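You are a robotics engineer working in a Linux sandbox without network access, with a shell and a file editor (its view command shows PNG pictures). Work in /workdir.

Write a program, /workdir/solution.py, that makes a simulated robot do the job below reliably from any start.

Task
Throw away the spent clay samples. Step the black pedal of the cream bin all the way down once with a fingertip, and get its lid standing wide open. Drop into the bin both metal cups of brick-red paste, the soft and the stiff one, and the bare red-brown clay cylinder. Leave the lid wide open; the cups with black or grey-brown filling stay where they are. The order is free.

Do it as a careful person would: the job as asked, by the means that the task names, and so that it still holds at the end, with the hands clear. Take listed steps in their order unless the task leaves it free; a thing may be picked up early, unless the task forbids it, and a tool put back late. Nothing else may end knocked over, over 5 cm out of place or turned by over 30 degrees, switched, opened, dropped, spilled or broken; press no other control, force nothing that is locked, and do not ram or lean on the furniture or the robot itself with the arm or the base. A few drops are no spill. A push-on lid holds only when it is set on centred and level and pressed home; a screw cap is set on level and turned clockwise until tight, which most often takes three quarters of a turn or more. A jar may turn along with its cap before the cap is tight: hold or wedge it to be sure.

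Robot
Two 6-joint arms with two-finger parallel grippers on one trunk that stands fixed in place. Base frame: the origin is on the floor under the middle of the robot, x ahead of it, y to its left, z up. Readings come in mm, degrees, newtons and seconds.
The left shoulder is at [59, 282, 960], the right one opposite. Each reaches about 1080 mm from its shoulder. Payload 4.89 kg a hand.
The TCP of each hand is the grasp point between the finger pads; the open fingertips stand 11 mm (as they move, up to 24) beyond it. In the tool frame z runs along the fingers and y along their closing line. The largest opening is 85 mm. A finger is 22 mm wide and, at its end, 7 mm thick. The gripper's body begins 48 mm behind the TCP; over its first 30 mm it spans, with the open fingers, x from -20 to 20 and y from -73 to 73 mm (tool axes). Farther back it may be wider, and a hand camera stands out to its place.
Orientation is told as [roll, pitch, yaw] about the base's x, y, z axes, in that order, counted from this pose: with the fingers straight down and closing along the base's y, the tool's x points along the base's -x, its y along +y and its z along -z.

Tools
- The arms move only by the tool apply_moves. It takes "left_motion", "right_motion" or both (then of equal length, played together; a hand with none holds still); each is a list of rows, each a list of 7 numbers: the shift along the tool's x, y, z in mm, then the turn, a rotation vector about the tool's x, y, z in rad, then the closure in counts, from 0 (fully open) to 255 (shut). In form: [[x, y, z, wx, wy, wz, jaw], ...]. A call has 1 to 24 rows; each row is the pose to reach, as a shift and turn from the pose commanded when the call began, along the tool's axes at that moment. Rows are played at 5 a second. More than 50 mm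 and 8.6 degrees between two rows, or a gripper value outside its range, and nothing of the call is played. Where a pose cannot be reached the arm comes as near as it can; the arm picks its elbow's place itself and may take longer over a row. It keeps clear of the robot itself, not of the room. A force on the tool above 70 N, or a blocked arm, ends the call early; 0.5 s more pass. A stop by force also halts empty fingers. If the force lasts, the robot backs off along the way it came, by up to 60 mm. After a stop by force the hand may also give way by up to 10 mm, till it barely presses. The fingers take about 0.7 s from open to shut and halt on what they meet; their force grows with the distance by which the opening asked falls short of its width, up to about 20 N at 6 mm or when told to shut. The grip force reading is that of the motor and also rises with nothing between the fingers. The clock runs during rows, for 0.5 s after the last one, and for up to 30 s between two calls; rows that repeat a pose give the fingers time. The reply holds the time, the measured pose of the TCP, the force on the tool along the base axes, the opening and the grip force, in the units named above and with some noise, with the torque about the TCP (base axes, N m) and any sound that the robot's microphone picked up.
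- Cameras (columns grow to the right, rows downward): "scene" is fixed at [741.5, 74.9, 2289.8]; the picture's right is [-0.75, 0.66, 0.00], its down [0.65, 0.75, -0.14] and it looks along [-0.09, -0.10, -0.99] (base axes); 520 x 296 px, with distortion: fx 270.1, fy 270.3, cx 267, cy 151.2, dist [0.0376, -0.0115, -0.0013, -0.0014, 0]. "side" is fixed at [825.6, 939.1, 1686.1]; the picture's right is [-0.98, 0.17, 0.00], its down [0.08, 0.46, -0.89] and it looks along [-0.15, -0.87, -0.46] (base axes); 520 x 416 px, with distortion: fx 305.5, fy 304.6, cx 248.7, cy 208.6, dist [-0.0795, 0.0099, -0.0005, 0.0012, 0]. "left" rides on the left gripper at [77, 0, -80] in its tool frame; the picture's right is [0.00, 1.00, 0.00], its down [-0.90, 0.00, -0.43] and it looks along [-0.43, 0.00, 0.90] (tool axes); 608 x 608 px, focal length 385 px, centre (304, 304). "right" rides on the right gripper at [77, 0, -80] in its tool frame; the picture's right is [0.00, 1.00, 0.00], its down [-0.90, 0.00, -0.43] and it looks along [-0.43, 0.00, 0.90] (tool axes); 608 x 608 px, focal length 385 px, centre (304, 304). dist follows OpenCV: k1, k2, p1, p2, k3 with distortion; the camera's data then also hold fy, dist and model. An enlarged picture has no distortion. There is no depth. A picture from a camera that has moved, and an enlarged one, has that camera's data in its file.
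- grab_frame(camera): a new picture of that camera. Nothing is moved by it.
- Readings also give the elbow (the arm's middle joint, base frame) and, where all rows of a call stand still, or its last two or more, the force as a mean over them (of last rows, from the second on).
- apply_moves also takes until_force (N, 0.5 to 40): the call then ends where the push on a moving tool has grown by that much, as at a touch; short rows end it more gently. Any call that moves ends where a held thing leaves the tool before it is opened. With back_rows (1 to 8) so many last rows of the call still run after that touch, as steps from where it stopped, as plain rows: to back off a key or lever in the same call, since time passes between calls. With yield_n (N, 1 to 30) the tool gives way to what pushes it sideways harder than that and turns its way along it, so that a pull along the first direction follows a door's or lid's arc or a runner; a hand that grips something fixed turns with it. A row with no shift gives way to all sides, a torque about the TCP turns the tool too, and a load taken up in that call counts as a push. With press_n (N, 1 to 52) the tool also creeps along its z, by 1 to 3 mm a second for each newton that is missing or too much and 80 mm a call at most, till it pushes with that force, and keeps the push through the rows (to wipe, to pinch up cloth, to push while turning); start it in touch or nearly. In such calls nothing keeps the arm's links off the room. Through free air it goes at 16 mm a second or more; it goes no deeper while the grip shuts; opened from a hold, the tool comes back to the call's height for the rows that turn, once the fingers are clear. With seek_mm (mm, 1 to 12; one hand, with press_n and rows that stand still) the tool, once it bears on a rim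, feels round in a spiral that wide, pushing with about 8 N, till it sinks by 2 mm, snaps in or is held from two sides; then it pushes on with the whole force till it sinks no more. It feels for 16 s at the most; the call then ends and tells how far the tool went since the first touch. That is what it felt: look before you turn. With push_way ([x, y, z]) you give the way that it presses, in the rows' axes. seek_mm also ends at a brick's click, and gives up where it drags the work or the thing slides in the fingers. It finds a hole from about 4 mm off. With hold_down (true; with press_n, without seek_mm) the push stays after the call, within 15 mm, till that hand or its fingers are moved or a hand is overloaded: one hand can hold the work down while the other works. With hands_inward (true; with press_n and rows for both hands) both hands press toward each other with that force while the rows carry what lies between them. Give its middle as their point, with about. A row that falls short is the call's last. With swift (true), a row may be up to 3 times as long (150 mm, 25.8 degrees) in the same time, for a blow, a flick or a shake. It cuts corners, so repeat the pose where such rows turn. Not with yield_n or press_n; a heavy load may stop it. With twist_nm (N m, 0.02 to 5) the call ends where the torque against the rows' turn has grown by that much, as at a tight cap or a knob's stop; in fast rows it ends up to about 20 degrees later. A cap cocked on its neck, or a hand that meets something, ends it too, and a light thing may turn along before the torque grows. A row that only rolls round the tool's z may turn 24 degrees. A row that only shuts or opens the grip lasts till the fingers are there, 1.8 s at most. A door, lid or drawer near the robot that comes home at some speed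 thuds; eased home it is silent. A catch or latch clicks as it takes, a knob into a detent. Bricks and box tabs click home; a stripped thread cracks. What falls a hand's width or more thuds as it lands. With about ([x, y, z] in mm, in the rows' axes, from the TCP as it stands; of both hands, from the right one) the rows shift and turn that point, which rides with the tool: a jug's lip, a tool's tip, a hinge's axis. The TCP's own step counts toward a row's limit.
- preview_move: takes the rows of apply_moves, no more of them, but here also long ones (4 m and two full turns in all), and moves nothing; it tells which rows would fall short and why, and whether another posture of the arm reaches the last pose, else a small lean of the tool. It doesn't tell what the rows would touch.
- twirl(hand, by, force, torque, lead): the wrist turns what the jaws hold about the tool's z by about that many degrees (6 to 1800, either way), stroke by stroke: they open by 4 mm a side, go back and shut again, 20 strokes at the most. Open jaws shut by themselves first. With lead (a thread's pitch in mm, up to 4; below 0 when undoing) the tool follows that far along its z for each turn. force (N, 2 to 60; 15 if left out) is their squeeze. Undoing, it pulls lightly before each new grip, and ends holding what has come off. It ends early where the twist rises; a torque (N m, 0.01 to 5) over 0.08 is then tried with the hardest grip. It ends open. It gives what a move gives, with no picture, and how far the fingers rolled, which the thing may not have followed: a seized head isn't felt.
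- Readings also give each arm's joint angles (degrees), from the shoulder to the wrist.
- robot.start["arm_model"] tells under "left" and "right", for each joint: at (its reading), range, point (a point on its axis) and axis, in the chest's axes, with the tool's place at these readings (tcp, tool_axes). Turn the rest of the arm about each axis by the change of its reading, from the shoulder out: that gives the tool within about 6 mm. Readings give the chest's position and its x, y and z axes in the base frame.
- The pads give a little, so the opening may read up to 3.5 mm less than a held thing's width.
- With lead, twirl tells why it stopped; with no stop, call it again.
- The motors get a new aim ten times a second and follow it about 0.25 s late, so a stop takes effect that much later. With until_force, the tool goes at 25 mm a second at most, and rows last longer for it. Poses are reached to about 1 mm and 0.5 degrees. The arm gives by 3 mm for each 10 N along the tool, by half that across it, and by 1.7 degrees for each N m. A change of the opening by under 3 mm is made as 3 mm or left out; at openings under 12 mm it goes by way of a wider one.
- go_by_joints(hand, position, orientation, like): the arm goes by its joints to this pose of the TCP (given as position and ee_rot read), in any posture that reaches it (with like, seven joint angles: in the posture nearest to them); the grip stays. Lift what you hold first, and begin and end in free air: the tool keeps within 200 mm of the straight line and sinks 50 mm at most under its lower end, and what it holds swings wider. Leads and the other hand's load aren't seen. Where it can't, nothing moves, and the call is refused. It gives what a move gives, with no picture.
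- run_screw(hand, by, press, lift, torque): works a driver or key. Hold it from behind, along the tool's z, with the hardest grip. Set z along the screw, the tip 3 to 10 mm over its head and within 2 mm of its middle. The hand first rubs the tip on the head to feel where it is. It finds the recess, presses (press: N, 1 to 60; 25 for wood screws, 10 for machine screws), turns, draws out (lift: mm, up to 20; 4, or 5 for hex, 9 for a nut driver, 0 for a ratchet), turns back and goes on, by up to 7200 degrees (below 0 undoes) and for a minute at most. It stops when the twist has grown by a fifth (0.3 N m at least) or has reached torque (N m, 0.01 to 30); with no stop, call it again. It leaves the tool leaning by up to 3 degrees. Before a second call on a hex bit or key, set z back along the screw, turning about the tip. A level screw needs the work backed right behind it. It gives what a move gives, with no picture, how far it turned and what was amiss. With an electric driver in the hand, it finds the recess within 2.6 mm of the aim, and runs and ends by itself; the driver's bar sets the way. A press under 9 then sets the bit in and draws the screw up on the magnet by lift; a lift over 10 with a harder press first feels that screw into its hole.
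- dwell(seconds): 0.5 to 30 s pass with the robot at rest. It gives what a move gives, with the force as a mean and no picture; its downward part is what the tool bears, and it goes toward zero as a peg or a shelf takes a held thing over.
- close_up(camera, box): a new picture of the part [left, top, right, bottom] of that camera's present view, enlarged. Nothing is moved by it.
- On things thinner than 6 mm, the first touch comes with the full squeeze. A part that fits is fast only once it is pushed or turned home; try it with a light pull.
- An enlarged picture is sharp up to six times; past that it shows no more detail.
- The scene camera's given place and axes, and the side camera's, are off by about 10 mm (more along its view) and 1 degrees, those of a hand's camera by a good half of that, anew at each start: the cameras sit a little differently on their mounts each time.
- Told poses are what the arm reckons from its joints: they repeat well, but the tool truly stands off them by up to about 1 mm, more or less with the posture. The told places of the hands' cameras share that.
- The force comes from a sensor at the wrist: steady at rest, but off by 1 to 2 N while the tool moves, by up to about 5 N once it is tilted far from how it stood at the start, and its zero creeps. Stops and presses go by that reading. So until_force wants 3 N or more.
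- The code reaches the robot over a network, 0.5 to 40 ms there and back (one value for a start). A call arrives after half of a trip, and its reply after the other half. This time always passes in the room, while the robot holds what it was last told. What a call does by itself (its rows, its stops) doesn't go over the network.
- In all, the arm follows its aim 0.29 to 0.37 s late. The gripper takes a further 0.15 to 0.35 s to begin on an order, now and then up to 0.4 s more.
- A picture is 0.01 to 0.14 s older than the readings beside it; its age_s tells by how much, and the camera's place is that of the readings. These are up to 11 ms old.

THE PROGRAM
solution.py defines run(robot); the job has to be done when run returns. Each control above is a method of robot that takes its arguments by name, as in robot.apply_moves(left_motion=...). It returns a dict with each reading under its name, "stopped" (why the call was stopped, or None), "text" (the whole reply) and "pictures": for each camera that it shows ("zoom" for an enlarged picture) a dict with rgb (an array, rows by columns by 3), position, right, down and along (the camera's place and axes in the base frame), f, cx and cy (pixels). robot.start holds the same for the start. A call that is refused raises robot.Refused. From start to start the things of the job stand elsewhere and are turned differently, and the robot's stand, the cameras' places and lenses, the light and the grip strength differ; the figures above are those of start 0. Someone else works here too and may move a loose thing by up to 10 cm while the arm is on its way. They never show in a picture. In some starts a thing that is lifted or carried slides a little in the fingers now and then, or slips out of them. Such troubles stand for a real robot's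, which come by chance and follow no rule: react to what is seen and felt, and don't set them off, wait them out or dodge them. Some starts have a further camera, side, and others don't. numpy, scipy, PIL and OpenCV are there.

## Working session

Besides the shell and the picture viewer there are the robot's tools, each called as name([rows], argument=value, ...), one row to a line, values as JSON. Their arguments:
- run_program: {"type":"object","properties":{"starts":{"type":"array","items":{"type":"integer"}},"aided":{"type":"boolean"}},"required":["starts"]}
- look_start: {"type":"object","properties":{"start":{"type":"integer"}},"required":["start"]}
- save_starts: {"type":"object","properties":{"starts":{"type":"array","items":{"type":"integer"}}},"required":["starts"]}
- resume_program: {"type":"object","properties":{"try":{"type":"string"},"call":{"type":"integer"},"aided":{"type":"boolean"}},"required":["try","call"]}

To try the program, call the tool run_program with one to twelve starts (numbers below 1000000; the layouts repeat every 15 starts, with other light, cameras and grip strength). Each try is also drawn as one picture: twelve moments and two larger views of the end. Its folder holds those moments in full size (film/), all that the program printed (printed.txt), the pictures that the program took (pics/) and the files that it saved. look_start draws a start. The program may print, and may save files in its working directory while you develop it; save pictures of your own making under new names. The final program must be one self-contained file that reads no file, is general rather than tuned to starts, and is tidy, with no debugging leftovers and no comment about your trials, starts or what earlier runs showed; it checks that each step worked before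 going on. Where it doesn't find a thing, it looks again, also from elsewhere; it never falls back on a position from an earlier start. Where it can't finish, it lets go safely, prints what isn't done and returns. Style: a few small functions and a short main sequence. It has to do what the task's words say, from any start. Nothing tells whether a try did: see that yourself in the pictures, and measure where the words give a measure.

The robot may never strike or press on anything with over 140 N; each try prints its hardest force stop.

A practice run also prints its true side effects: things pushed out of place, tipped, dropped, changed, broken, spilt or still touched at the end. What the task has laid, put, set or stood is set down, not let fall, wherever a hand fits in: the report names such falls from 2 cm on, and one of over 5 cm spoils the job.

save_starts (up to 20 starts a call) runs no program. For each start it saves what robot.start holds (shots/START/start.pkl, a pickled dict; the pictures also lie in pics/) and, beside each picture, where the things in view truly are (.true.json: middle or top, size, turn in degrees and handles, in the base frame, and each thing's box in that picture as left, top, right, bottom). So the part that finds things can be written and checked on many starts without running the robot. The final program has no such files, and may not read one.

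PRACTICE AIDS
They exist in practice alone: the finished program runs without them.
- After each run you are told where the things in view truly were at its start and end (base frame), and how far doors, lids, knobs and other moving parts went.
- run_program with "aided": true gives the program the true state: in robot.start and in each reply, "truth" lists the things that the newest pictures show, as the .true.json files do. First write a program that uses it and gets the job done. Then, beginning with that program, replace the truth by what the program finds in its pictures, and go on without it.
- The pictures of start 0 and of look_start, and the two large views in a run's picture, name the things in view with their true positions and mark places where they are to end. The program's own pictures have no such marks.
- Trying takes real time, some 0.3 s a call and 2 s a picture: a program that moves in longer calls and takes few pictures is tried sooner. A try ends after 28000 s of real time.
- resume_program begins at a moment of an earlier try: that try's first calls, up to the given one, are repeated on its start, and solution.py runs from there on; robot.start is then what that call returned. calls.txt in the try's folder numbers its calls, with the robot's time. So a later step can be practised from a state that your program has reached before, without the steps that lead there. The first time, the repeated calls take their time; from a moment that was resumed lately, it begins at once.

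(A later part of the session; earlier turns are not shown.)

```bash
cd /workdir; mkdir -p dev; cat > dev/table.py <<'E'
import pickle,json,glob,sys
import numpy as np
for s in range(20):
    d=pickle.load(open(f'shots/{s}/start.pkl','rb'))
    T={}
    for f in glob.glob(f'shots/{s}/pics/*.true.json'):
        for t in json.load(open(f))['things']: T[t['name']]=t
    print('==',s,list(d['pictures']),d['left_position'],d['left_ee_rot'],d['right_position'],d['right_ee_rot'],d['chest position'], d['pictures']['scene']['position'],d['pictures']['scene']['rgb'].shape,d['pictures']['left']['rgb'].shape,d['pictures']['left']['f'])
    for n in sorted(T):
        t=T[n]
        print('   ',n,{k:v for k,v in t.items() if k not in('name','box','moves','tilt','now')})
E
python3 dev/table.py
cat > dev/mont.py <<'E'
import pickle,cv2,numpy as np,sys
for cam in ['scene','left','right','side']:
    ims=[]
    for s in range(15):
        d=pickle.load(open(f'shots/{s}/start.pkl','rb'))
        if cam not in d['pictures']: continue
        im=d['pictures'][cam]['rgb'][:,:,::-1].copy()
        W,H=(520,400) if cam in('scene','side') else (400,400)
        if cam in('scene','side'):
            k=min(W/im.shape[1],H/im.shape[0]); im=cv2.resize(im,None,fx=k,fy=k)
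            c=np.zeros((H,W,3),np.uint8); c[:im.shape[0],:im.shape[1]]=im[:H,:W]; im=c
        else: im=cv2.resize(im,(W,H),interpolation=cv2.INTER_AREA)
        cv2.putText(im,str(s),(5,25),0,0.8,(0,255,255),2)
        ims.append(im)
    while len(ims)%4: ims.append(np.zeros_like(ims[0]))
    cv2.imwrite(f'dev/m_{cam}.png',np.vstack([np.hstack(ims[i:i+4]) for i in range(0,len(ims),4)]))
E
python3 dev/mont.py
```

```text
== 0 ['scene', 'right', 'left', 'side'] [512.6, 282.1, 1229.3] [0.0, 0.1, 0.0] [512.9, -282.0, 1229.1] [0.0, 0.0, 0.0] [-0.2, -0.1, 960.0] [ 741.5   74.9 2289.8] (296, 520, 3) (608, 608, 3) 384.6
    pedal {'centre': [580.0, -250.0, 909.0], 'handles': [[577.0, -250.0, 914.0]], 'axis': [0.0, -1.0, 0.0], 'pivot': [825.0, -250.0, 906.0], 'shut_open': [0.0, 6.0]}
    pedal bin {'centre': [730.0, -250.0, 1042.0], 'size': [250.0, 250.0, 345.0], 'yaw': -90.0, 'foot_top_z': [870.0, 1215.0]}
    pedal bin lid {'centre': [729.0, -250.0, 1233.0], 'handles': [[593.0, -250.0, 1221.0]], 'axis': [0.0, 1.0, 0.0], 'pivot': [855.0, -250.0, 1219.0], 'shut_open': [0.0, 94.0]}
    soft paste cup {'centre': [897.0, 109.0, 899.0], 'size': [64.0, 64.0, 50.0], 'yaw': -72.0, 'foot_top_z': [874.0, 924.0]}
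    stiff clay core {'centre': [686.0, 435.0, 908.0], 'size': [38.0, 38.0, 76.0], 'yaw': 116.0, 'foot_top_z': [870.0, 946.0]}
    stiff paste cup {'centre': [715.0, -37.0, 895.0], 'size': [64.0, 64.0, 50.0], 'yaw': 158.0, 'foot_top_z': [870.0, 920.0]}
== 1 ['scene', 'right', 'left', 'side'] [512.9, 281.8, 1229.1] [-0.1, 0.0, 0.0] [512.5, -281.8, 1229.6] [0.0, 0.0, 0.0] [-0.1, 0.0, 959.9] [ 346.2 -109.4 2211.1] (296, 520, 3) (608, 608, 3) 384.6
    pedal {'centre': [630.0, -200.0, 909.0], 'handles': [[627.0, -200.0, 914.0]], 'axis': [0.0, -1.0, 0.0], 'pivot': [875.0, -200.0, 906.0], 'shut_open': [0.0, 6.0]}
    pedal bin {'centre': [780.0, -200.0, 1042.0], 'size': [250.0, 250.0, 345.0], 'yaw': -90.0, 'foot_top_z': [870.0, 1215.0]}
    pedal bin lid {'centre': [779.0, -200.0, 1233.0], 'handles': [[643.0, -200.0, 1221.0]], 'axis': [0.0, 1.0, 0.0], 'pivot': [905.0, -200.0, 1219.0], 'shut_open': [0.0, 94.0]}
    soft paste cup {'centre': [945.0, 189.0, 899.0], 'size': [64.0, 64.0, 50.0], 'yaw': -160.0, 'foot_top_z': [874.0, 924.0]}
    stiff clay core {'centre': [824.0, 415.0, 908.0], 'size': [38.0, 38.0, 76.0], 'yaw': 165.0, 'foot_top_z': [870.0, 946.0]}
    stiff paste cup {'centre': [819.0, -16.0, 895.0], 'size': [64.0, 64.0, 50.0], 'yaw': 8.0, 'foot_top_z': [870.0, 920.0]}
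== 2 ['scene', 'right', 'left', 'side'] [512.2, 281.8, 1229.6] [0.0, 0.0, -0.1] [512.6, -281.6, 1229.7] [0.0, -0.1, 0.0] [0.0, 0.1, 959.9] [ 932.1  213.9 2272.5] (296, 520, 3) (608, 608, 3) 384.6
    pedal {'centre': [875.0, -177.0, 909.0], 'handles': [[875.0, -180.0, 914.0]], 'axis': [0.97, 0.23, 0.0], 'pivot': [818.0, 61.0, 906.0], 'shut_open': [0.0, 6.0]}
    pedal bin {'centre': [840.0, -31.0, 1042.0], 'size': [250.0, 250.0, 345.0], 'yaw': 13.0, 'foot_top_z': [870.0, 1215.0]}
    pedal bin lid {'centre': [840.0, -32.0, 1233.0], 'handles': [[872.0, -164.0, 1221.0]], 'axis': [-0.97, -0.23, 0.0], 'pivot': [811.0, 91.0, 1219.0], 'shut_open': [0.0, 94.0]}
    soft paste cup {'centre': [1047.0, 240.0, 899.0], 'size': [64.0, 64.0, 50.0], 'yaw': 165.0, 'foot_top_z': [874.0, 924.0]}
    stiff clay core {'centre': [829.0, 513.0, 908.0], 'size': [38.0, 38.0, 76.0], 'yaw': 46.0, 'foot_top_z': [870.0, 946.0]}
    stiff paste cup {'centre': [778.0, 270.0, 895.0], 'size': [64.0, 64.0, 50.0], 'yaw': -48.0, 'foot_top_z': [870.0, 920.0]}
== 3 ['scene', 'right', 'left', 'side'] [383.3, 281.9, 1229.3] [0.0, 0.1, -0.1] [512.6, -281.9, 1229.9] [0.0, -0.1, 0.0] [0.1, -0.1, 960.0] [  62.   234.2 2283.6] (296, 520, 3) (608, 608, 3) 384.6
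    pedal {'centre': [546.0, 201.0, 909.0], 'handles': [[544.0, 199.0, 914.0]], 'axis': [0.76, -0.65, 0.0], 'pivot': [706.0, 387.0, 906.0], 'shut_open': [0.0, 6.0]}
    pedal bin {'centre': [644.0, 315.0, 1042.0], 'size': [250.0, 250.0, 345.0], 'yaw': -41.0, 'foot_top_z': [870.0, 1215.0]}
    pedal bin lid {'centre': [643.0, 314.0, 1233.0], 'handles': [[555.0, 211.0, 1221.0]], 'axis': [-0.76, 0.65, 0.0], 'pivot': [726.0, 409.0, 1219.0], 'shut_open': [0.0, 94.0]}
    soft paste cup {'centre': [543.0, 765.0, 899.0], 'size': [64.0, 64.0, 50.0], 'yaw': 78.0, 'foot_top_z': [874.0, 924.0]}
    stiff clay core {'centre': [398.0, 735.0, 908.0], 'size': [38.0, 38.0, 76.0], 'yaw': -74.0, 'foot_top_z': [870.0, 946.0]}
    stiff paste cup {'centre': [269.0, 695.0, 895.0], 'size': [64.0, 64.0, 50.0], 'yaw': -64.0, 'foot_top_z': [870.0, 920.0]}
== 4 ['scene', 'right', 'left', 'side'] [512.7, 281.7, 1230.3] [0.0, -0.1, 0.0] [512.0, -281.7, 1229.5] [0.0, 0.1, 0.0] [-0.0, 0.1, 960.0] [ 696.7  166.4 2274.1] (296, 520, 3) (608, 608, 3) 384.6
    pedal {'centre': [535.0, -178.0, 909.0], 'handles': [[532.0, -179.0, 914.0]], 'axis': [0.14, -0.99, 0.0], 'pivot': [778.0, -145.0, 906.0], 'shut_open': [0.0, 6.0]}
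    pedal bin {'centre': [684.0, -158.0, 1042.0], 'size': [250.0, 250.0, 345.0], 'yaw': -82.0, 'foot_top_z': [870.0, 1215.0]}
    pedal bin lid {'centre': [683.0, -158.0, 1233.0], 'handles': [[548.0, -177.0, 1221.0]], 'axis': [-0.14, 0.99, 0.0], 'pivot': [808.0, -141.0, 1219.0], 'shut_open': [0.0, 94.0]}
    soft paste cup {'centre': [923.0, 99.0, 899.0], 'size': [64.0, 64.0, 50.0], 'yaw': -148.0, 'foot_top_z': [874.0, 924.0]}
    stiff clay core {'centre': [701.0, 464.0, 908.0], 'size': [38.0, 38.0, 76.0], 'yaw': -68.0, 'foot_top_z': [870.0, 946.0]}
    stiff paste cup {'centre': [641.0, 159.0, 895.0], 'size': [64.0, 64.0, 50.0], 'yaw': 146.0, 'foot_top_z': [870.0, 920.0]}
== 5 ['scene', 'right', 'left', 'side'] [512.7, 282.4, 1229.7] [0.0, 0.0, 0.0] [512.7, -282.1, 1229.3] [0.0, 0.0, 0.0] [-0.1, 0.2, 960.1] [ 494.9 -299.4 2194.1] (296, 520, 3) (608, 608, 3) 384.6
    pedal {'centre': [630.0, -250.0, 909.0], 'handles': [[627.0, -250.0, 914.0]], 'axis': [0.0, -1.0, 0.0], 'pivot': [875.0, -250.0, 906.0], 'shut_open': [0.0, 6.0]}
    pedal bin {'centre': [780.0, -250.0, 1042.0], 'size': [250.0, 250.0, 345.0], 'yaw': -90.0, 'foot_top_z': [870.0, 1215.0]}
    pedal bin lid {'centre': [779.0, -250.0, 1233.0], 'handles': [[643.0, -250.0, 1221.0]], 'axis': [0.0, 1.0, 0.0], 'pivot': [905.0, -250.0, 1219.0], 'shut_open': [0.0, 94.0]}
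    soft paste cup {'centre': [986.0, 126.0, 899.0], 'size': [64.0, 64.0, 50.0], 'yaw': -1.0, 'foot_top_z': [874.0, 924.0]}
    stiff clay core {'centre': [703.0, 328.0, 908.0], 'size': [38.0, 38.0, 76.0], 'yaw': 115.0, 'foot_top_z': [870.0, 946.0]}
    stiff paste cup {'centre': [826.0, 131.0, 895.0], 'size': [64.0, 64.0, 50.0], 'yaw': 11.0, 'foot_top_z': [870.0, 920.0]}
== 6 ['scene', 'right', 'left', 'side'] [513.4, 282.1, 1229.4] [0.1, 0.0, 0.0] [512.7, -282.0, 1229.7] [0.0, 0.0, 0.0] [-0.1, 0.1, 960.0] [ 576.4  218.1 2253.8] (296, 520, 3) (608, 608, 3) 384.6
    pedal {'centre': [580.0, -200.0, 909.0], 'handles': [[577.0, -200.0, 914.0]], 'axis': [0.0, -1.0, 0.0], 'pivot': [825.0, -200.0, 906.0], 'shut_open': [0.0, 6.0]}
    pedal bin {'centre': [730.0, -200.0, 1042.0], 'size': [250.0, 250.0, 345.0], 'yaw': -90.0, 'foot_top_z': [870.0, 1215.0]}
    pedal bin lid {'centre': [729.0, -200.0, 1233.0], 'handles': [[593.0, -200.0, 1221.0]], 'axis': [0.0, 1.0, 0.0], 'pivot': [855.0, -200.0, 1219.0], 'shut_open': [0.0, 94.0]}
    soft paste cup {'centre': [921.0, 182.0, 899.0], 'size': [64.0, 64.0, 50.0], 'yaw': 37.0, 'foot_top_z': [874.0, 924.0]}
    stiff clay core {'centre': [653.0, 308.0, 908.0], 'size': [38.0, 38.0, 76.0], 'yaw': 31.0, 'foot_top_z': [870.0, 946.0]}
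    stiff paste cup {'centre': [792.0, -15.0, 895.0], 'size': [64.0, 64.0, 50.0], 'yaw': -76.0, 'foot_top_z': [870.0, 920.0]}
== 7 ['scene', 'right', 'left', 'side'] [513.0, 282.4, 1229.7] [0.1, 0.0, -0.1] [512.5, -282.4, 1229.4] [0.0, 0.0, -0.1] [0.1, 0.1, 959.9] [ 323.7  -74.2 2214. ] (296, 520, 3) (608, 608, 3) 384.6
    pedal {'centre': [580.0, -150.0, 909.0], 'handles': [[577.0, -150.0, 914.0]], 'axis': [0.0, -1.0, 0.0], 'pivot': [825.0, -150.0, 906.0], 'shut_open': [0.0, 6.0]}
    pedal bin {'centre': [730.0, -150.0, 1042.0], 'size': [250.0, 250.0, 345.0], 'yaw': -90.0, 'foot_top_z': [870.0, 1215.0]}
    pedal bin lid {'centre': [729.0, -150.0, 1233.0], 'handles': [[593.0, -150.0, 1221.0]], 'axis': [0.0, 1.0, 0.0], 'pivot': [855.0, -150.0, 1219.0], 'shut_open': [0.0, 94.0]}
    soft paste cup {'centre': [896.0, 167.0, 899.0], 'size': [64.0, 64.0, 50.0], 'yaw': 28.0, 'foot_top_z': [874.0, 924.0]}
    stiff clay core {'centre': [790.0, 416.0, 908.0], 'size': [38.0, 38.0, 76.0], 'yaw': 125.0, 'foot_top_z': [870.0, 946.0]}
    stiff paste cup {'centre': [738.0, 224.0, 895.0], 'size': [64.0, 64.0, 50.0], 'yaw': -58.0, 'foot_top_z': [870.0, 920.0]}
== 8 ['scene', 'right', 'left', 'side'] [512.9, 281.8, 1229.9] [0.0, -0.1, 0.1] [513.3, -282.2, 1229.4] [0.0, 0.0, 0.1] [-0.1, 0.0, 959.9] [ 382.3  -82.2 2228.6] (296, 520, 3) (608, 608, 3) 384.6
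    pedal {'centre': [630.0, -200.0, 909.0], 'handles': [[627.0, -200.0, 914.0]], 'axis': [0.0, -1.0, 0.0], 'pivot': [875.0, -200.0, 906.0], 'shut_open': [0.0, 6.0]}
    pedal bin {'centre': [780.0, -200.0, 1042.0], 'size': [250.0, 250.0, 345.0], 'yaw': -90.0, 'foot_top_z': [870.0, 1215.0]}
    pedal bin lid {'centre': [779.0, -200.0, 1233.0], 'handles': [[643.0, -200.0, 1221.0]], 'axis': [0.0, 1.0, 0.0], 'pivot': [905.0, -200.0, 1219.0], 'shut_open': [0.0, 94.0]}
    soft paste cup {'centre': [977.0, 186.0, 899.0], 'size': [64.0, 64.0, 50.0], 'yaw': 68.0, 'foot_top_z': [874.0, 924.0]}
    stiff clay core {'centre': [882.0, 375.0, 908.0], 'size': [38.0, 38.0, 76.0], 'yaw': 47.0, 'foot_top_z': [870.0, 946.0]}
    stiff paste cup {'centre': [745.0, 147.0, 895.0], 'size': [64.0, 64.0, 50.0], 'yaw': -75.0, 'foot_top_z': [870.0, 920.0]}
== 9 ['scene', 'right', 'left', 'side'] [512.7, 282.1, 1229.4] [0.0, 0.0, 0.0] [512.7, -282.3, 1229.2] [0.0, 0.0, 0.0] [0.1, 0.2, 960.0] [ 857.    10.1 2217.6] (296, 520, 3) (608, 608, 3) 384.6
    pedal {'centre': [744.0, -304.0, 909.0], 'handles': [[744.0, -307.0, 914.0]], 'axis': [1.0, 0.03, 0.0], 'pivot': [738.0, -59.0, 906.0], 'shut_open': [0.0, 6.0]}
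    pedal bin {'centre': [740.0, -154.0, 1042.0], 'size': [250.0, 250.0, 345.0], 'yaw': 2.0, 'foot_top_z': [870.0, 1215.0]}
    pedal bin lid {'centre': [740.0, -155.0, 1233.0], 'handles': [[744.0, -291.0, 1221.0]], 'axis': [-1.0, -0.03, 0.0], 'pivot': [737.0, -29.0, 1219.0], 'shut_open': [0.0, 94.0]}
    soft paste cup {'centre': [926.0, 86.0, 899.0], 'size': [64.0, 64.0, 50.0], 'yaw': 176.0, 'foot_top_z': [874.0, 924.0]}
    stiff clay core {'centre': [623.0, 127.0, 908.0], 'size': [38.0, 38.0, 76.0], 'yaw': 141.0, 'foot_top_z': [870.0, 946.0]}
    stiff paste cup {'centre': [654.0, 35.0, 895.0], 'size': [64.0, 64.0, 50.0], 'yaw': 124.0, 'foot_top_z': [870.0, 920.0]}
== 10 ['scene', 'right', 'left', 'side'] [512.7, 281.6, 1229.5] [0.0, 0.0, 0.0] [513.1, -282.7, 1229.2] [0.0, 0.0, 0.0] [-0.2, -0.1, 960.1] [ 739.   130.6 2292.5] (296, 520, 3) (608, 608, 3) 384.6
    pedal {'centre': [590.0, -210.0, 909.0], 'handles': [[587.0, -210.0, 914.0]], 'axis': [-0.09, -1.0, 0.0], 'pivot': [834.0, -231.0, 906.0], 'shut_open': [0.0, 6.0]}
    pedal bin {'centre': [739.0, -223.0, 1042.0], 'size': [250.0, 250.0, 345.0], 'yaw': -95.0, 'foot_top_z': [870.0, 1215.0]}
    pedal bin lid {'centre': [738.0, -223.0, 1233.0], 'handles': [[603.0, -211.0, 1221.0]], 'axis': [0.09, 1.0, 0.0], 'pivot': [864.0, -234.0, 1219.0], 'shut_open': [0.0, 94.0]}
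    soft paste cup {'centre': [950.0, 145.0, 899.0], 'size': [64.0, 64.0, 50.0], 'yaw': -116.0, 'foot_top_z': [874.0, 924.0]}
    stiff clay core {'centre': [673.0, 462.0, 908.0], 'size': [38.0, 38.0, 76.0], 'yaw': 133.0, 'foot_top_z': [870.0, 946.0]}
    stiff paste cup {'centre': [680.0, 218.0, 895.0], 'size': [64.0, 64.0, 50.0], 'yaw': 110.0, 'foot_top_z': [870.0, 920.0]}
== 11 ['scene', 'right', 'left', 'side'] [512.8, 283.0, 1229.8] [0.2, -0.1, 0.0] [512.8, -282.2, 1229.5] [0.0, 0.0, 0.0] [0.0, 0.1, 959.8] [ 517.8 -191.4 2257.7] (296, 520, 3) (608, 608, 3) 384.6
    pedal {'centre': [580.0, -250.0, 909.0], 'handles': [[577.0, -250.0, 914.0]], 'axis': [0.0, -1.0, 0.0], 'pivot': [825.0, -250.0, 906.0], 'shut_open': [0.0, 6.0]}
    pedal bin {'centre': [730.0, -250.0, 1042.0], 'size': [250.0, 250.0, 345.0], 'yaw': -90.0, 'foot_top_z': [870.0, 1215.0]}
    pedal bin lid {'centre': [729.0, -250.0, 1233.0], 'handles': [[593.0, -250.0, 1221.0]], 'axis': [0.0, 1.0, 0.0], 'pivot': [855.0, -250.0, 1219.0], 'shut_open': [0.0, 94.0]}
    soft paste cup {'centre': [912.0, 136.0, 899.0], 'size': [64.0, 64.0, 50.0], 'yaw': -110.0, 'foot_top_z': [874.0, 924.0]}
    stiff clay core {'centre': [688.0, 96.0, 908.0], 'size': [38.0, 38.0, 76.0], 'yaw': -7.0, 'foot_top_z': [870.0, 946.0]}
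    stiff paste cup {'centre': [799.0, 137.0, 895.0], 'size': [64.0, 64.0, 50.0], 'yaw': 160.0, 'foot_top_z': [870.0, 920.0]}
== 12 ['scene', 'right', 'left', 'side'] [512.9, 281.4, 1229.6] [0.0, 0.0, 0.0] [512.5, -282.3, 1229.9] [0.0, -0.1, 0.0] [0.0, -0.0, 960.0] [ 504.   157.7 2264.6] (296, 520, 3) (608, 608, 3) 384.6
    pedal {'centre': [545.0, -59.0, 909.0], 'handles': [[542.0, -60.0, 914.0]], 'axis': [0.15, -0.99, 0.0], 'pivot': [787.0, -23.0, 906.0], 'shut_open': [0.0, 6.0]}
    pedal bin {'centre': [693.0, -37.0, 1042.0], 'size': [250.0, 250.0, 345.0], 'yaw': -81.0, 'foot_top_z': [870.0, 1215.0]}
    pedal bin lid {'centre': [692.0, -37.0, 1233.0], 'handles': [[558.0, -57.0, 1221.0]], 'axis': [-0.15, 0.99, 0.0], 'pivot': [817.0, -19.0, 1219.0], 'shut_open': [0.0, 94.0]}
    soft paste cup {'centre': [933.0, 231.0, 899.0], 'size': [64.0, 64.0, 50.0], 'yaw': 7.0, 'foot_top_z': [874.0, 924.0]}
    stiff clay core {'centre': [715.0, 427.0, 908.0], 'size': [38.0, 38.0, 76.0], 'yaw': -43.0, 'foot_top_z': [870.0, 946.0]}
    stiff paste cup {'centre': [688.0, 209.0, 895.0], 'size': [64.0, 64.0, 50.0], 'yaw': -151.0, 'foot_top_z': [870.0, 920.0]}
== 13 ['scene', 'right', 'left', 'side'] [512.7, 282.1, 1229.3] [0.0, 0.0, 0.0] [512.5, -281.9, 1230.1] [0.1, 0.0, -0.1] [-0.1, -0.1, 959.9] [ 683.4  305.4 2208.9] (296, 520, 3) (608, 608, 3) 384.6
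    pedal {'centre': [630.0, -150.0, 909.0], 'handles': [[627.0, -150.0, 914.0]], 'axis': [0.0, -1.0, 0.0], 'pivot': [875.0, -150.0, 906.0], 'shut_open': [0.0, 6.0]}
    pedal bin {'centre': [780.0, -150.0, 1042.0], 'size': [250.0, 250.0, 345.0], 'yaw': -90.0, 'foot_top_z': [870.0, 1215.0]}
    pedal bin lid {'centre': [779.0, -150.0, 1233.0], 'handles': [[643.0, -150.0, 1221.0]], 'axis': [0.0, 1.0, 0.0], 'pivot': [905.0, -150.0, 1219.0], 'shut_open': [0.0, 94.0]}
    soft paste cup {'centre': [944.0, 169.0, 899.0], 'size': [64.0, 64.0, 50.0], 'yaw': 3.0, 'foot_top_z': [874.0, 924.0]}
    stiff clay core {'centre': [744.0, 372.0, 908.0], 'size': [38.0, 38.0, 76.0], 'yaw': -152.0, 'foot_top_z': [870.0, 946.0]}
    stiff paste cup {'centre': [679.0, 226.0, 895.0], 'size': [64.0, 64.0, 50.0], 'yaw': 35.0, 'foot_top_z': [870.0, 920.0]}
== 14 ['scene', 'right', 'left', 'side'] [512.7, 282.2, 1229.2] [0.0, 0.0, 0.0] [512.1, -281.7, 1229.6] [0.0, 0.0, 0.0] [-0.0, -0.2, 960.1] [ 748.2  251.6 2259.1] (296, 520, 3) (608, 608, 3) 384.6
    pedal {'centre': [630.0, -150.0, 909.0], 'handles': [[627.0, -150.0, 914.0]], 'axis': [0.0, -1.0, 0.0], 'pivot': [875.0, -150.0, 906.0], 'shut_open': [0.0, 6.0]}
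    pedal bin {'centre': [780.0, -150.0, 1042.0], 'size': [250.0, 250.0, 345.0], 'yaw': -90.0, 'foot_top_z': [870.0, 1215.0]}
    pedal bin lid {'centre': [779.0, -150.0, 1233.0], 'handles': [[643.0, -150.0, 1221.0]], 'axis': [0.0, 1.0, 0.0], 'pivot': [905.0, -150.0, 1219.0], 'shut_open': [0.0, 94.0]}
    soft paste cup {'centre': [955.0, 242.0, 899.0], 'size': [64.0, 64.0, 50.0], 'yaw': 143.0, 'foot_top_z': [874.0, 924.0]}
    stiff clay core {'centre': [810.0, 438.0, 908.0], 'size': [38.0, 38.0, 76.0], 'yaw': 50.0, 'foot_top_z': [870.0, 946.0]}
    stiff paste cup {'centre': [833.0, 335.0, 895.0], 'size': [64.0, 64.0, 50.0], 'yaw': 65.0, 'foot_top_z': [870.0, 920.0]}
== 15 ['scene', 'right', 'left', 'side'] [512.6, 281.9, 1229.6] [0.0, 0.0, 0.0] [512.9, -282.1, 1229.7] [0.0, 0.0, 0.0] [0.0, -0.1, 959.9] [ 727.8   65.4 2291.5] (296, 520, 3) (608, 608, 3) 384.6
    pedal {'centre': [580.0, -250.0, 909.0], 'handles': [[577.0, -250.0, 914.0]], 'axis': [0.0, -1.0, 0.0], 'pivot': [825.0, -250.0, 906.0], 'shut_open': [0.0, 6.0]}
    pedal bin {'centre': [730.0, -250.0, 1042.0], 'size': [250.0, 250.0, 345.0], 'yaw': -90.0, 'foot_top_z': [870.0, 1215.0]}
    pedal bin lid {'centre': [729.0, -250.0, 1233.0], 'handles': [[593.0, -250.0, 1221.0]], 'axis': [0.0, 1.0, 0.0], 'pivot': [855.0, -250.0, 1219.0], 'shut_open': [0.0, 94.0]}
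    soft paste cup {'centre': [897.0, 109.0, 899.0], 'size': [64.0, 64.0, 50.0], 'yaw': -72.0, 'foot_top_z': [874.0, 924.0]}
    stiff clay core {'centre': [686.0, 435.0, 908.0], 'size': [38.0, 38.0, 76.0], 'yaw': 116.0, 'foot_top_z': [870.0, 946.0]}
    stiff paste cup {'centre': [715.0, -37.0, 895.0], 'size': [64.0, 64.0, 50.0], 'yaw': 158.0, 'foot_top_z': [870.0, 920.0]}
== 16 ['scene', 'right', 'left', 'side'] [512.9, 282.1, 1229.6] [0.0, 0.0, 0.0] [513.2, -282.1, 1229.0] [0.1, 0.0, 0.0] [0.0, -0.1, 959.9] [ 397.     3.  2241.5] (296, 520, 3) (608, 608, 3) 384.6
    pedal {'centre': [630.0, -200.0, 909.0], 'handles': [[627.0, -200.0, 914.0]], 'axis': [0.0, -1.0, 0.0], 'pivot': [875.0, -200.0, 906.0], 'shut_open': [0.0, 6.0]}
    pedal bin {'centre': [780.0, -200.0, 1042.0], 'size': [250.0, 250.0, 345.0], 'yaw': -90.0, 'foot_top_z': [870.0, 1215.0]}
    pedal bin lid {'centre': [779.0, -200.0, 1233.0], 'handles': [[643.0, -200.0, 1221.0]], 'axis': [0.0, 1.0, 0.0], 'pivot': [905.0, -200.0, 1219.0], 'shut_open': [0.0, 94.0]}
    soft paste cup {'centre': [945.0, 189.0, 899.0], 'size': [64.0, 64.0, 50.0], 'yaw': -160.0, 'foot_top_z': [874.0, 924.0]}
    stiff clay core {'centre': [824.0, 415.0, 908.0], 'size': [38.0, 38.0, 76.0], 'yaw': 165.0, 'foot_top_z': [870.0, 946.0]}
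    stiff paste cup {'centre': [819.0, -16.0, 895.0], 'size': [64.0, 64.0, 50.0], 'yaw': 8.0, 'foot_top_z': [870.0, 920.0]}
== 17 ['scene', 'right', 'left', 'side'] [512.7, 282.2, 1229.4] [0.0, 0.0, 0.0] [512.4, -281.7, 1229.3] [0.1, 0.0, 0.0] [0.1, 0.0, 960.3] [1047.4  -79.  2230.5] (296, 520, 3) (608, 608, 3) 384.6
    pedal {'centre': [875.0, -177.0, 909.0], 'handles': [[875.0, -180.0, 914.0]], 'axis': [0.97, 0.23, 0.0], 'pivot': [818.0, 61.0, 906.0], 'shut_open': [0.0, 6.0]}
    pedal bin {'centre': [840.0, -31.0, 1042.0], 'size': [250.0, 250.0, 345.0], 'yaw': 13.0, 'foot_top_z': [870.0, 1215.0]}
    pedal bin lid {'centre': [840.0, -32.0, 1233.0], 'handles': [[872.0, -164.0, 1221.0]], 'axis': [-0.97, -0.23, 0.0], 'pivot': [811.0, 91.0, 1219.0], 'shut_open': [0.0, 94.0]}
    soft paste cup {'centre': [1047.0, 240.0, 899.0], 'size': [64.0, 64.0, 50.0], 'yaw': 165.0, 'foot_top_z': [874.0, 924.0]}
    stiff clay core {'centre': [829.0, 513.0, 908.0], 'size': [38.0, 38.0, 76.0], 'yaw': 46.0, 'foot_top_z': [870.0, 946.0]}
    stiff paste cup {'centre': [778.0, 270.0, 895.0], 'size': [64.0, 64.0, 50.0], 'yaw': -48.0, 'foot_top_z': [870.0, 920.0]}
== 18 ['scene', 'right', 'left', 'side'] [383.2, 282.9, 1230.0] [0.3, 0.1, 0.1] [513.2, -282.3, 1229.5] [0.0, 0.0, -0.1] [-0.1, -0.0, 959.9] [ 352.3 1048.5 2077.6] (296, 520, 3) (608, 608, 3) 384.6
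    pedal {'centre': [546.0, 201.0, 909.0], 'handles': [[544.0, 199.0, 914.0]], 'axis': [0.76, -0.65, 0.0], 'pivot': [706.0, 387.0, 906.0], 'shut_open': [0.0, 6.0]}
    pedal bin {'centre': [644.0, 315.0, 1042.0], 'size': [250.0, 250.0, 345.0], 'yaw': -41.0, 'foot_top_z': [870.0, 1215.0]}
    pedal bin lid {'centre': [643.0, 314.0, 1233.0], 'handles': [[555.0, 211.0, 1221.0]], 'axis': [-0.76, 0.65, 0.0], 'pivot': [726.0, 409.0, 1219.0], 'shut_open': [0.0, 94.0]}
    soft paste cup {'centre': [543.0, 765.0, 899.0], 'size': [64.0, 64.0, 50.0], 'yaw': 78.0, 'foot_top_z': [874.0, 924.0]}
    stiff clay core {'centre': [398.0, 735.0, 908.0], 'size': [38.0, 38.0, 76.0], 'yaw': -74.0, 'foot_top_z': [870.0, 946.0]}
    stiff paste cup {'centre': [269.0, 695.0, 895.0], 'size': [64.0, 64.0, 50.0], 'yaw': -64.0, 'foot_top_z': [870.0, 920.0]}
== 19 ['scene', 'right', 'left', 'side'] [512.9, 281.8, 1229.1] [0.0, 0.1, 0.0] [512.6, -281.9, 1229.7] [0.0, 0.0, 0.0] [0.0, -0.2, 960.0] [ 413.5  170.8 2253.2] (296, 520, 3) (608, 608, 3) 384.6
    pedal {'centre': [535.0, -178.0, 909.0], 'handles': [[532.0, -179.0, 914.0]], 'axis': [0.14, -0.99, 0.0], 'pivot': [778.0, -145.0, 906.0], 'shut_open': [0.0, 6.0]}
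    pedal bin {'centre': [684.0, -158.0, 1042.0], 'size': [250.0, 250.0, 345.0], 'yaw': -82.0, 'foot_top_z': [870.0, 1215.0]}
    pedal bin lid {'centre': [683.0, -158.0, 1233.0], 'handles': [[548.0, -177.0, 1221.0]], 'axis': [-0.14, 0.99, 0.0], 'pivot': [808.0, -141.0, 1219.0], 'shut_open': [0.0, 94.0]}
    soft paste cup {'centre': [923.0, 99.0, 899.0], 'size': [64.0, 64.0, 50.0], 'yaw': -148.0, 'foot_top_z': [874.0, 924.0]}
    stiff clay core {'centre': [701.0, 464.0, 908.0], 'size': [38.0, 38.0, 76.0], 'yaw': -68.0, 'foot_top_z': [870.0, 946.0]}
    stiff paste cup {'centre': [641.0, 159.0, 895.0], 'size': [64.0, 64.0, 50.0], 'yaw': 146.0, 'foot_top_z': [870.0, 920.0]}
```

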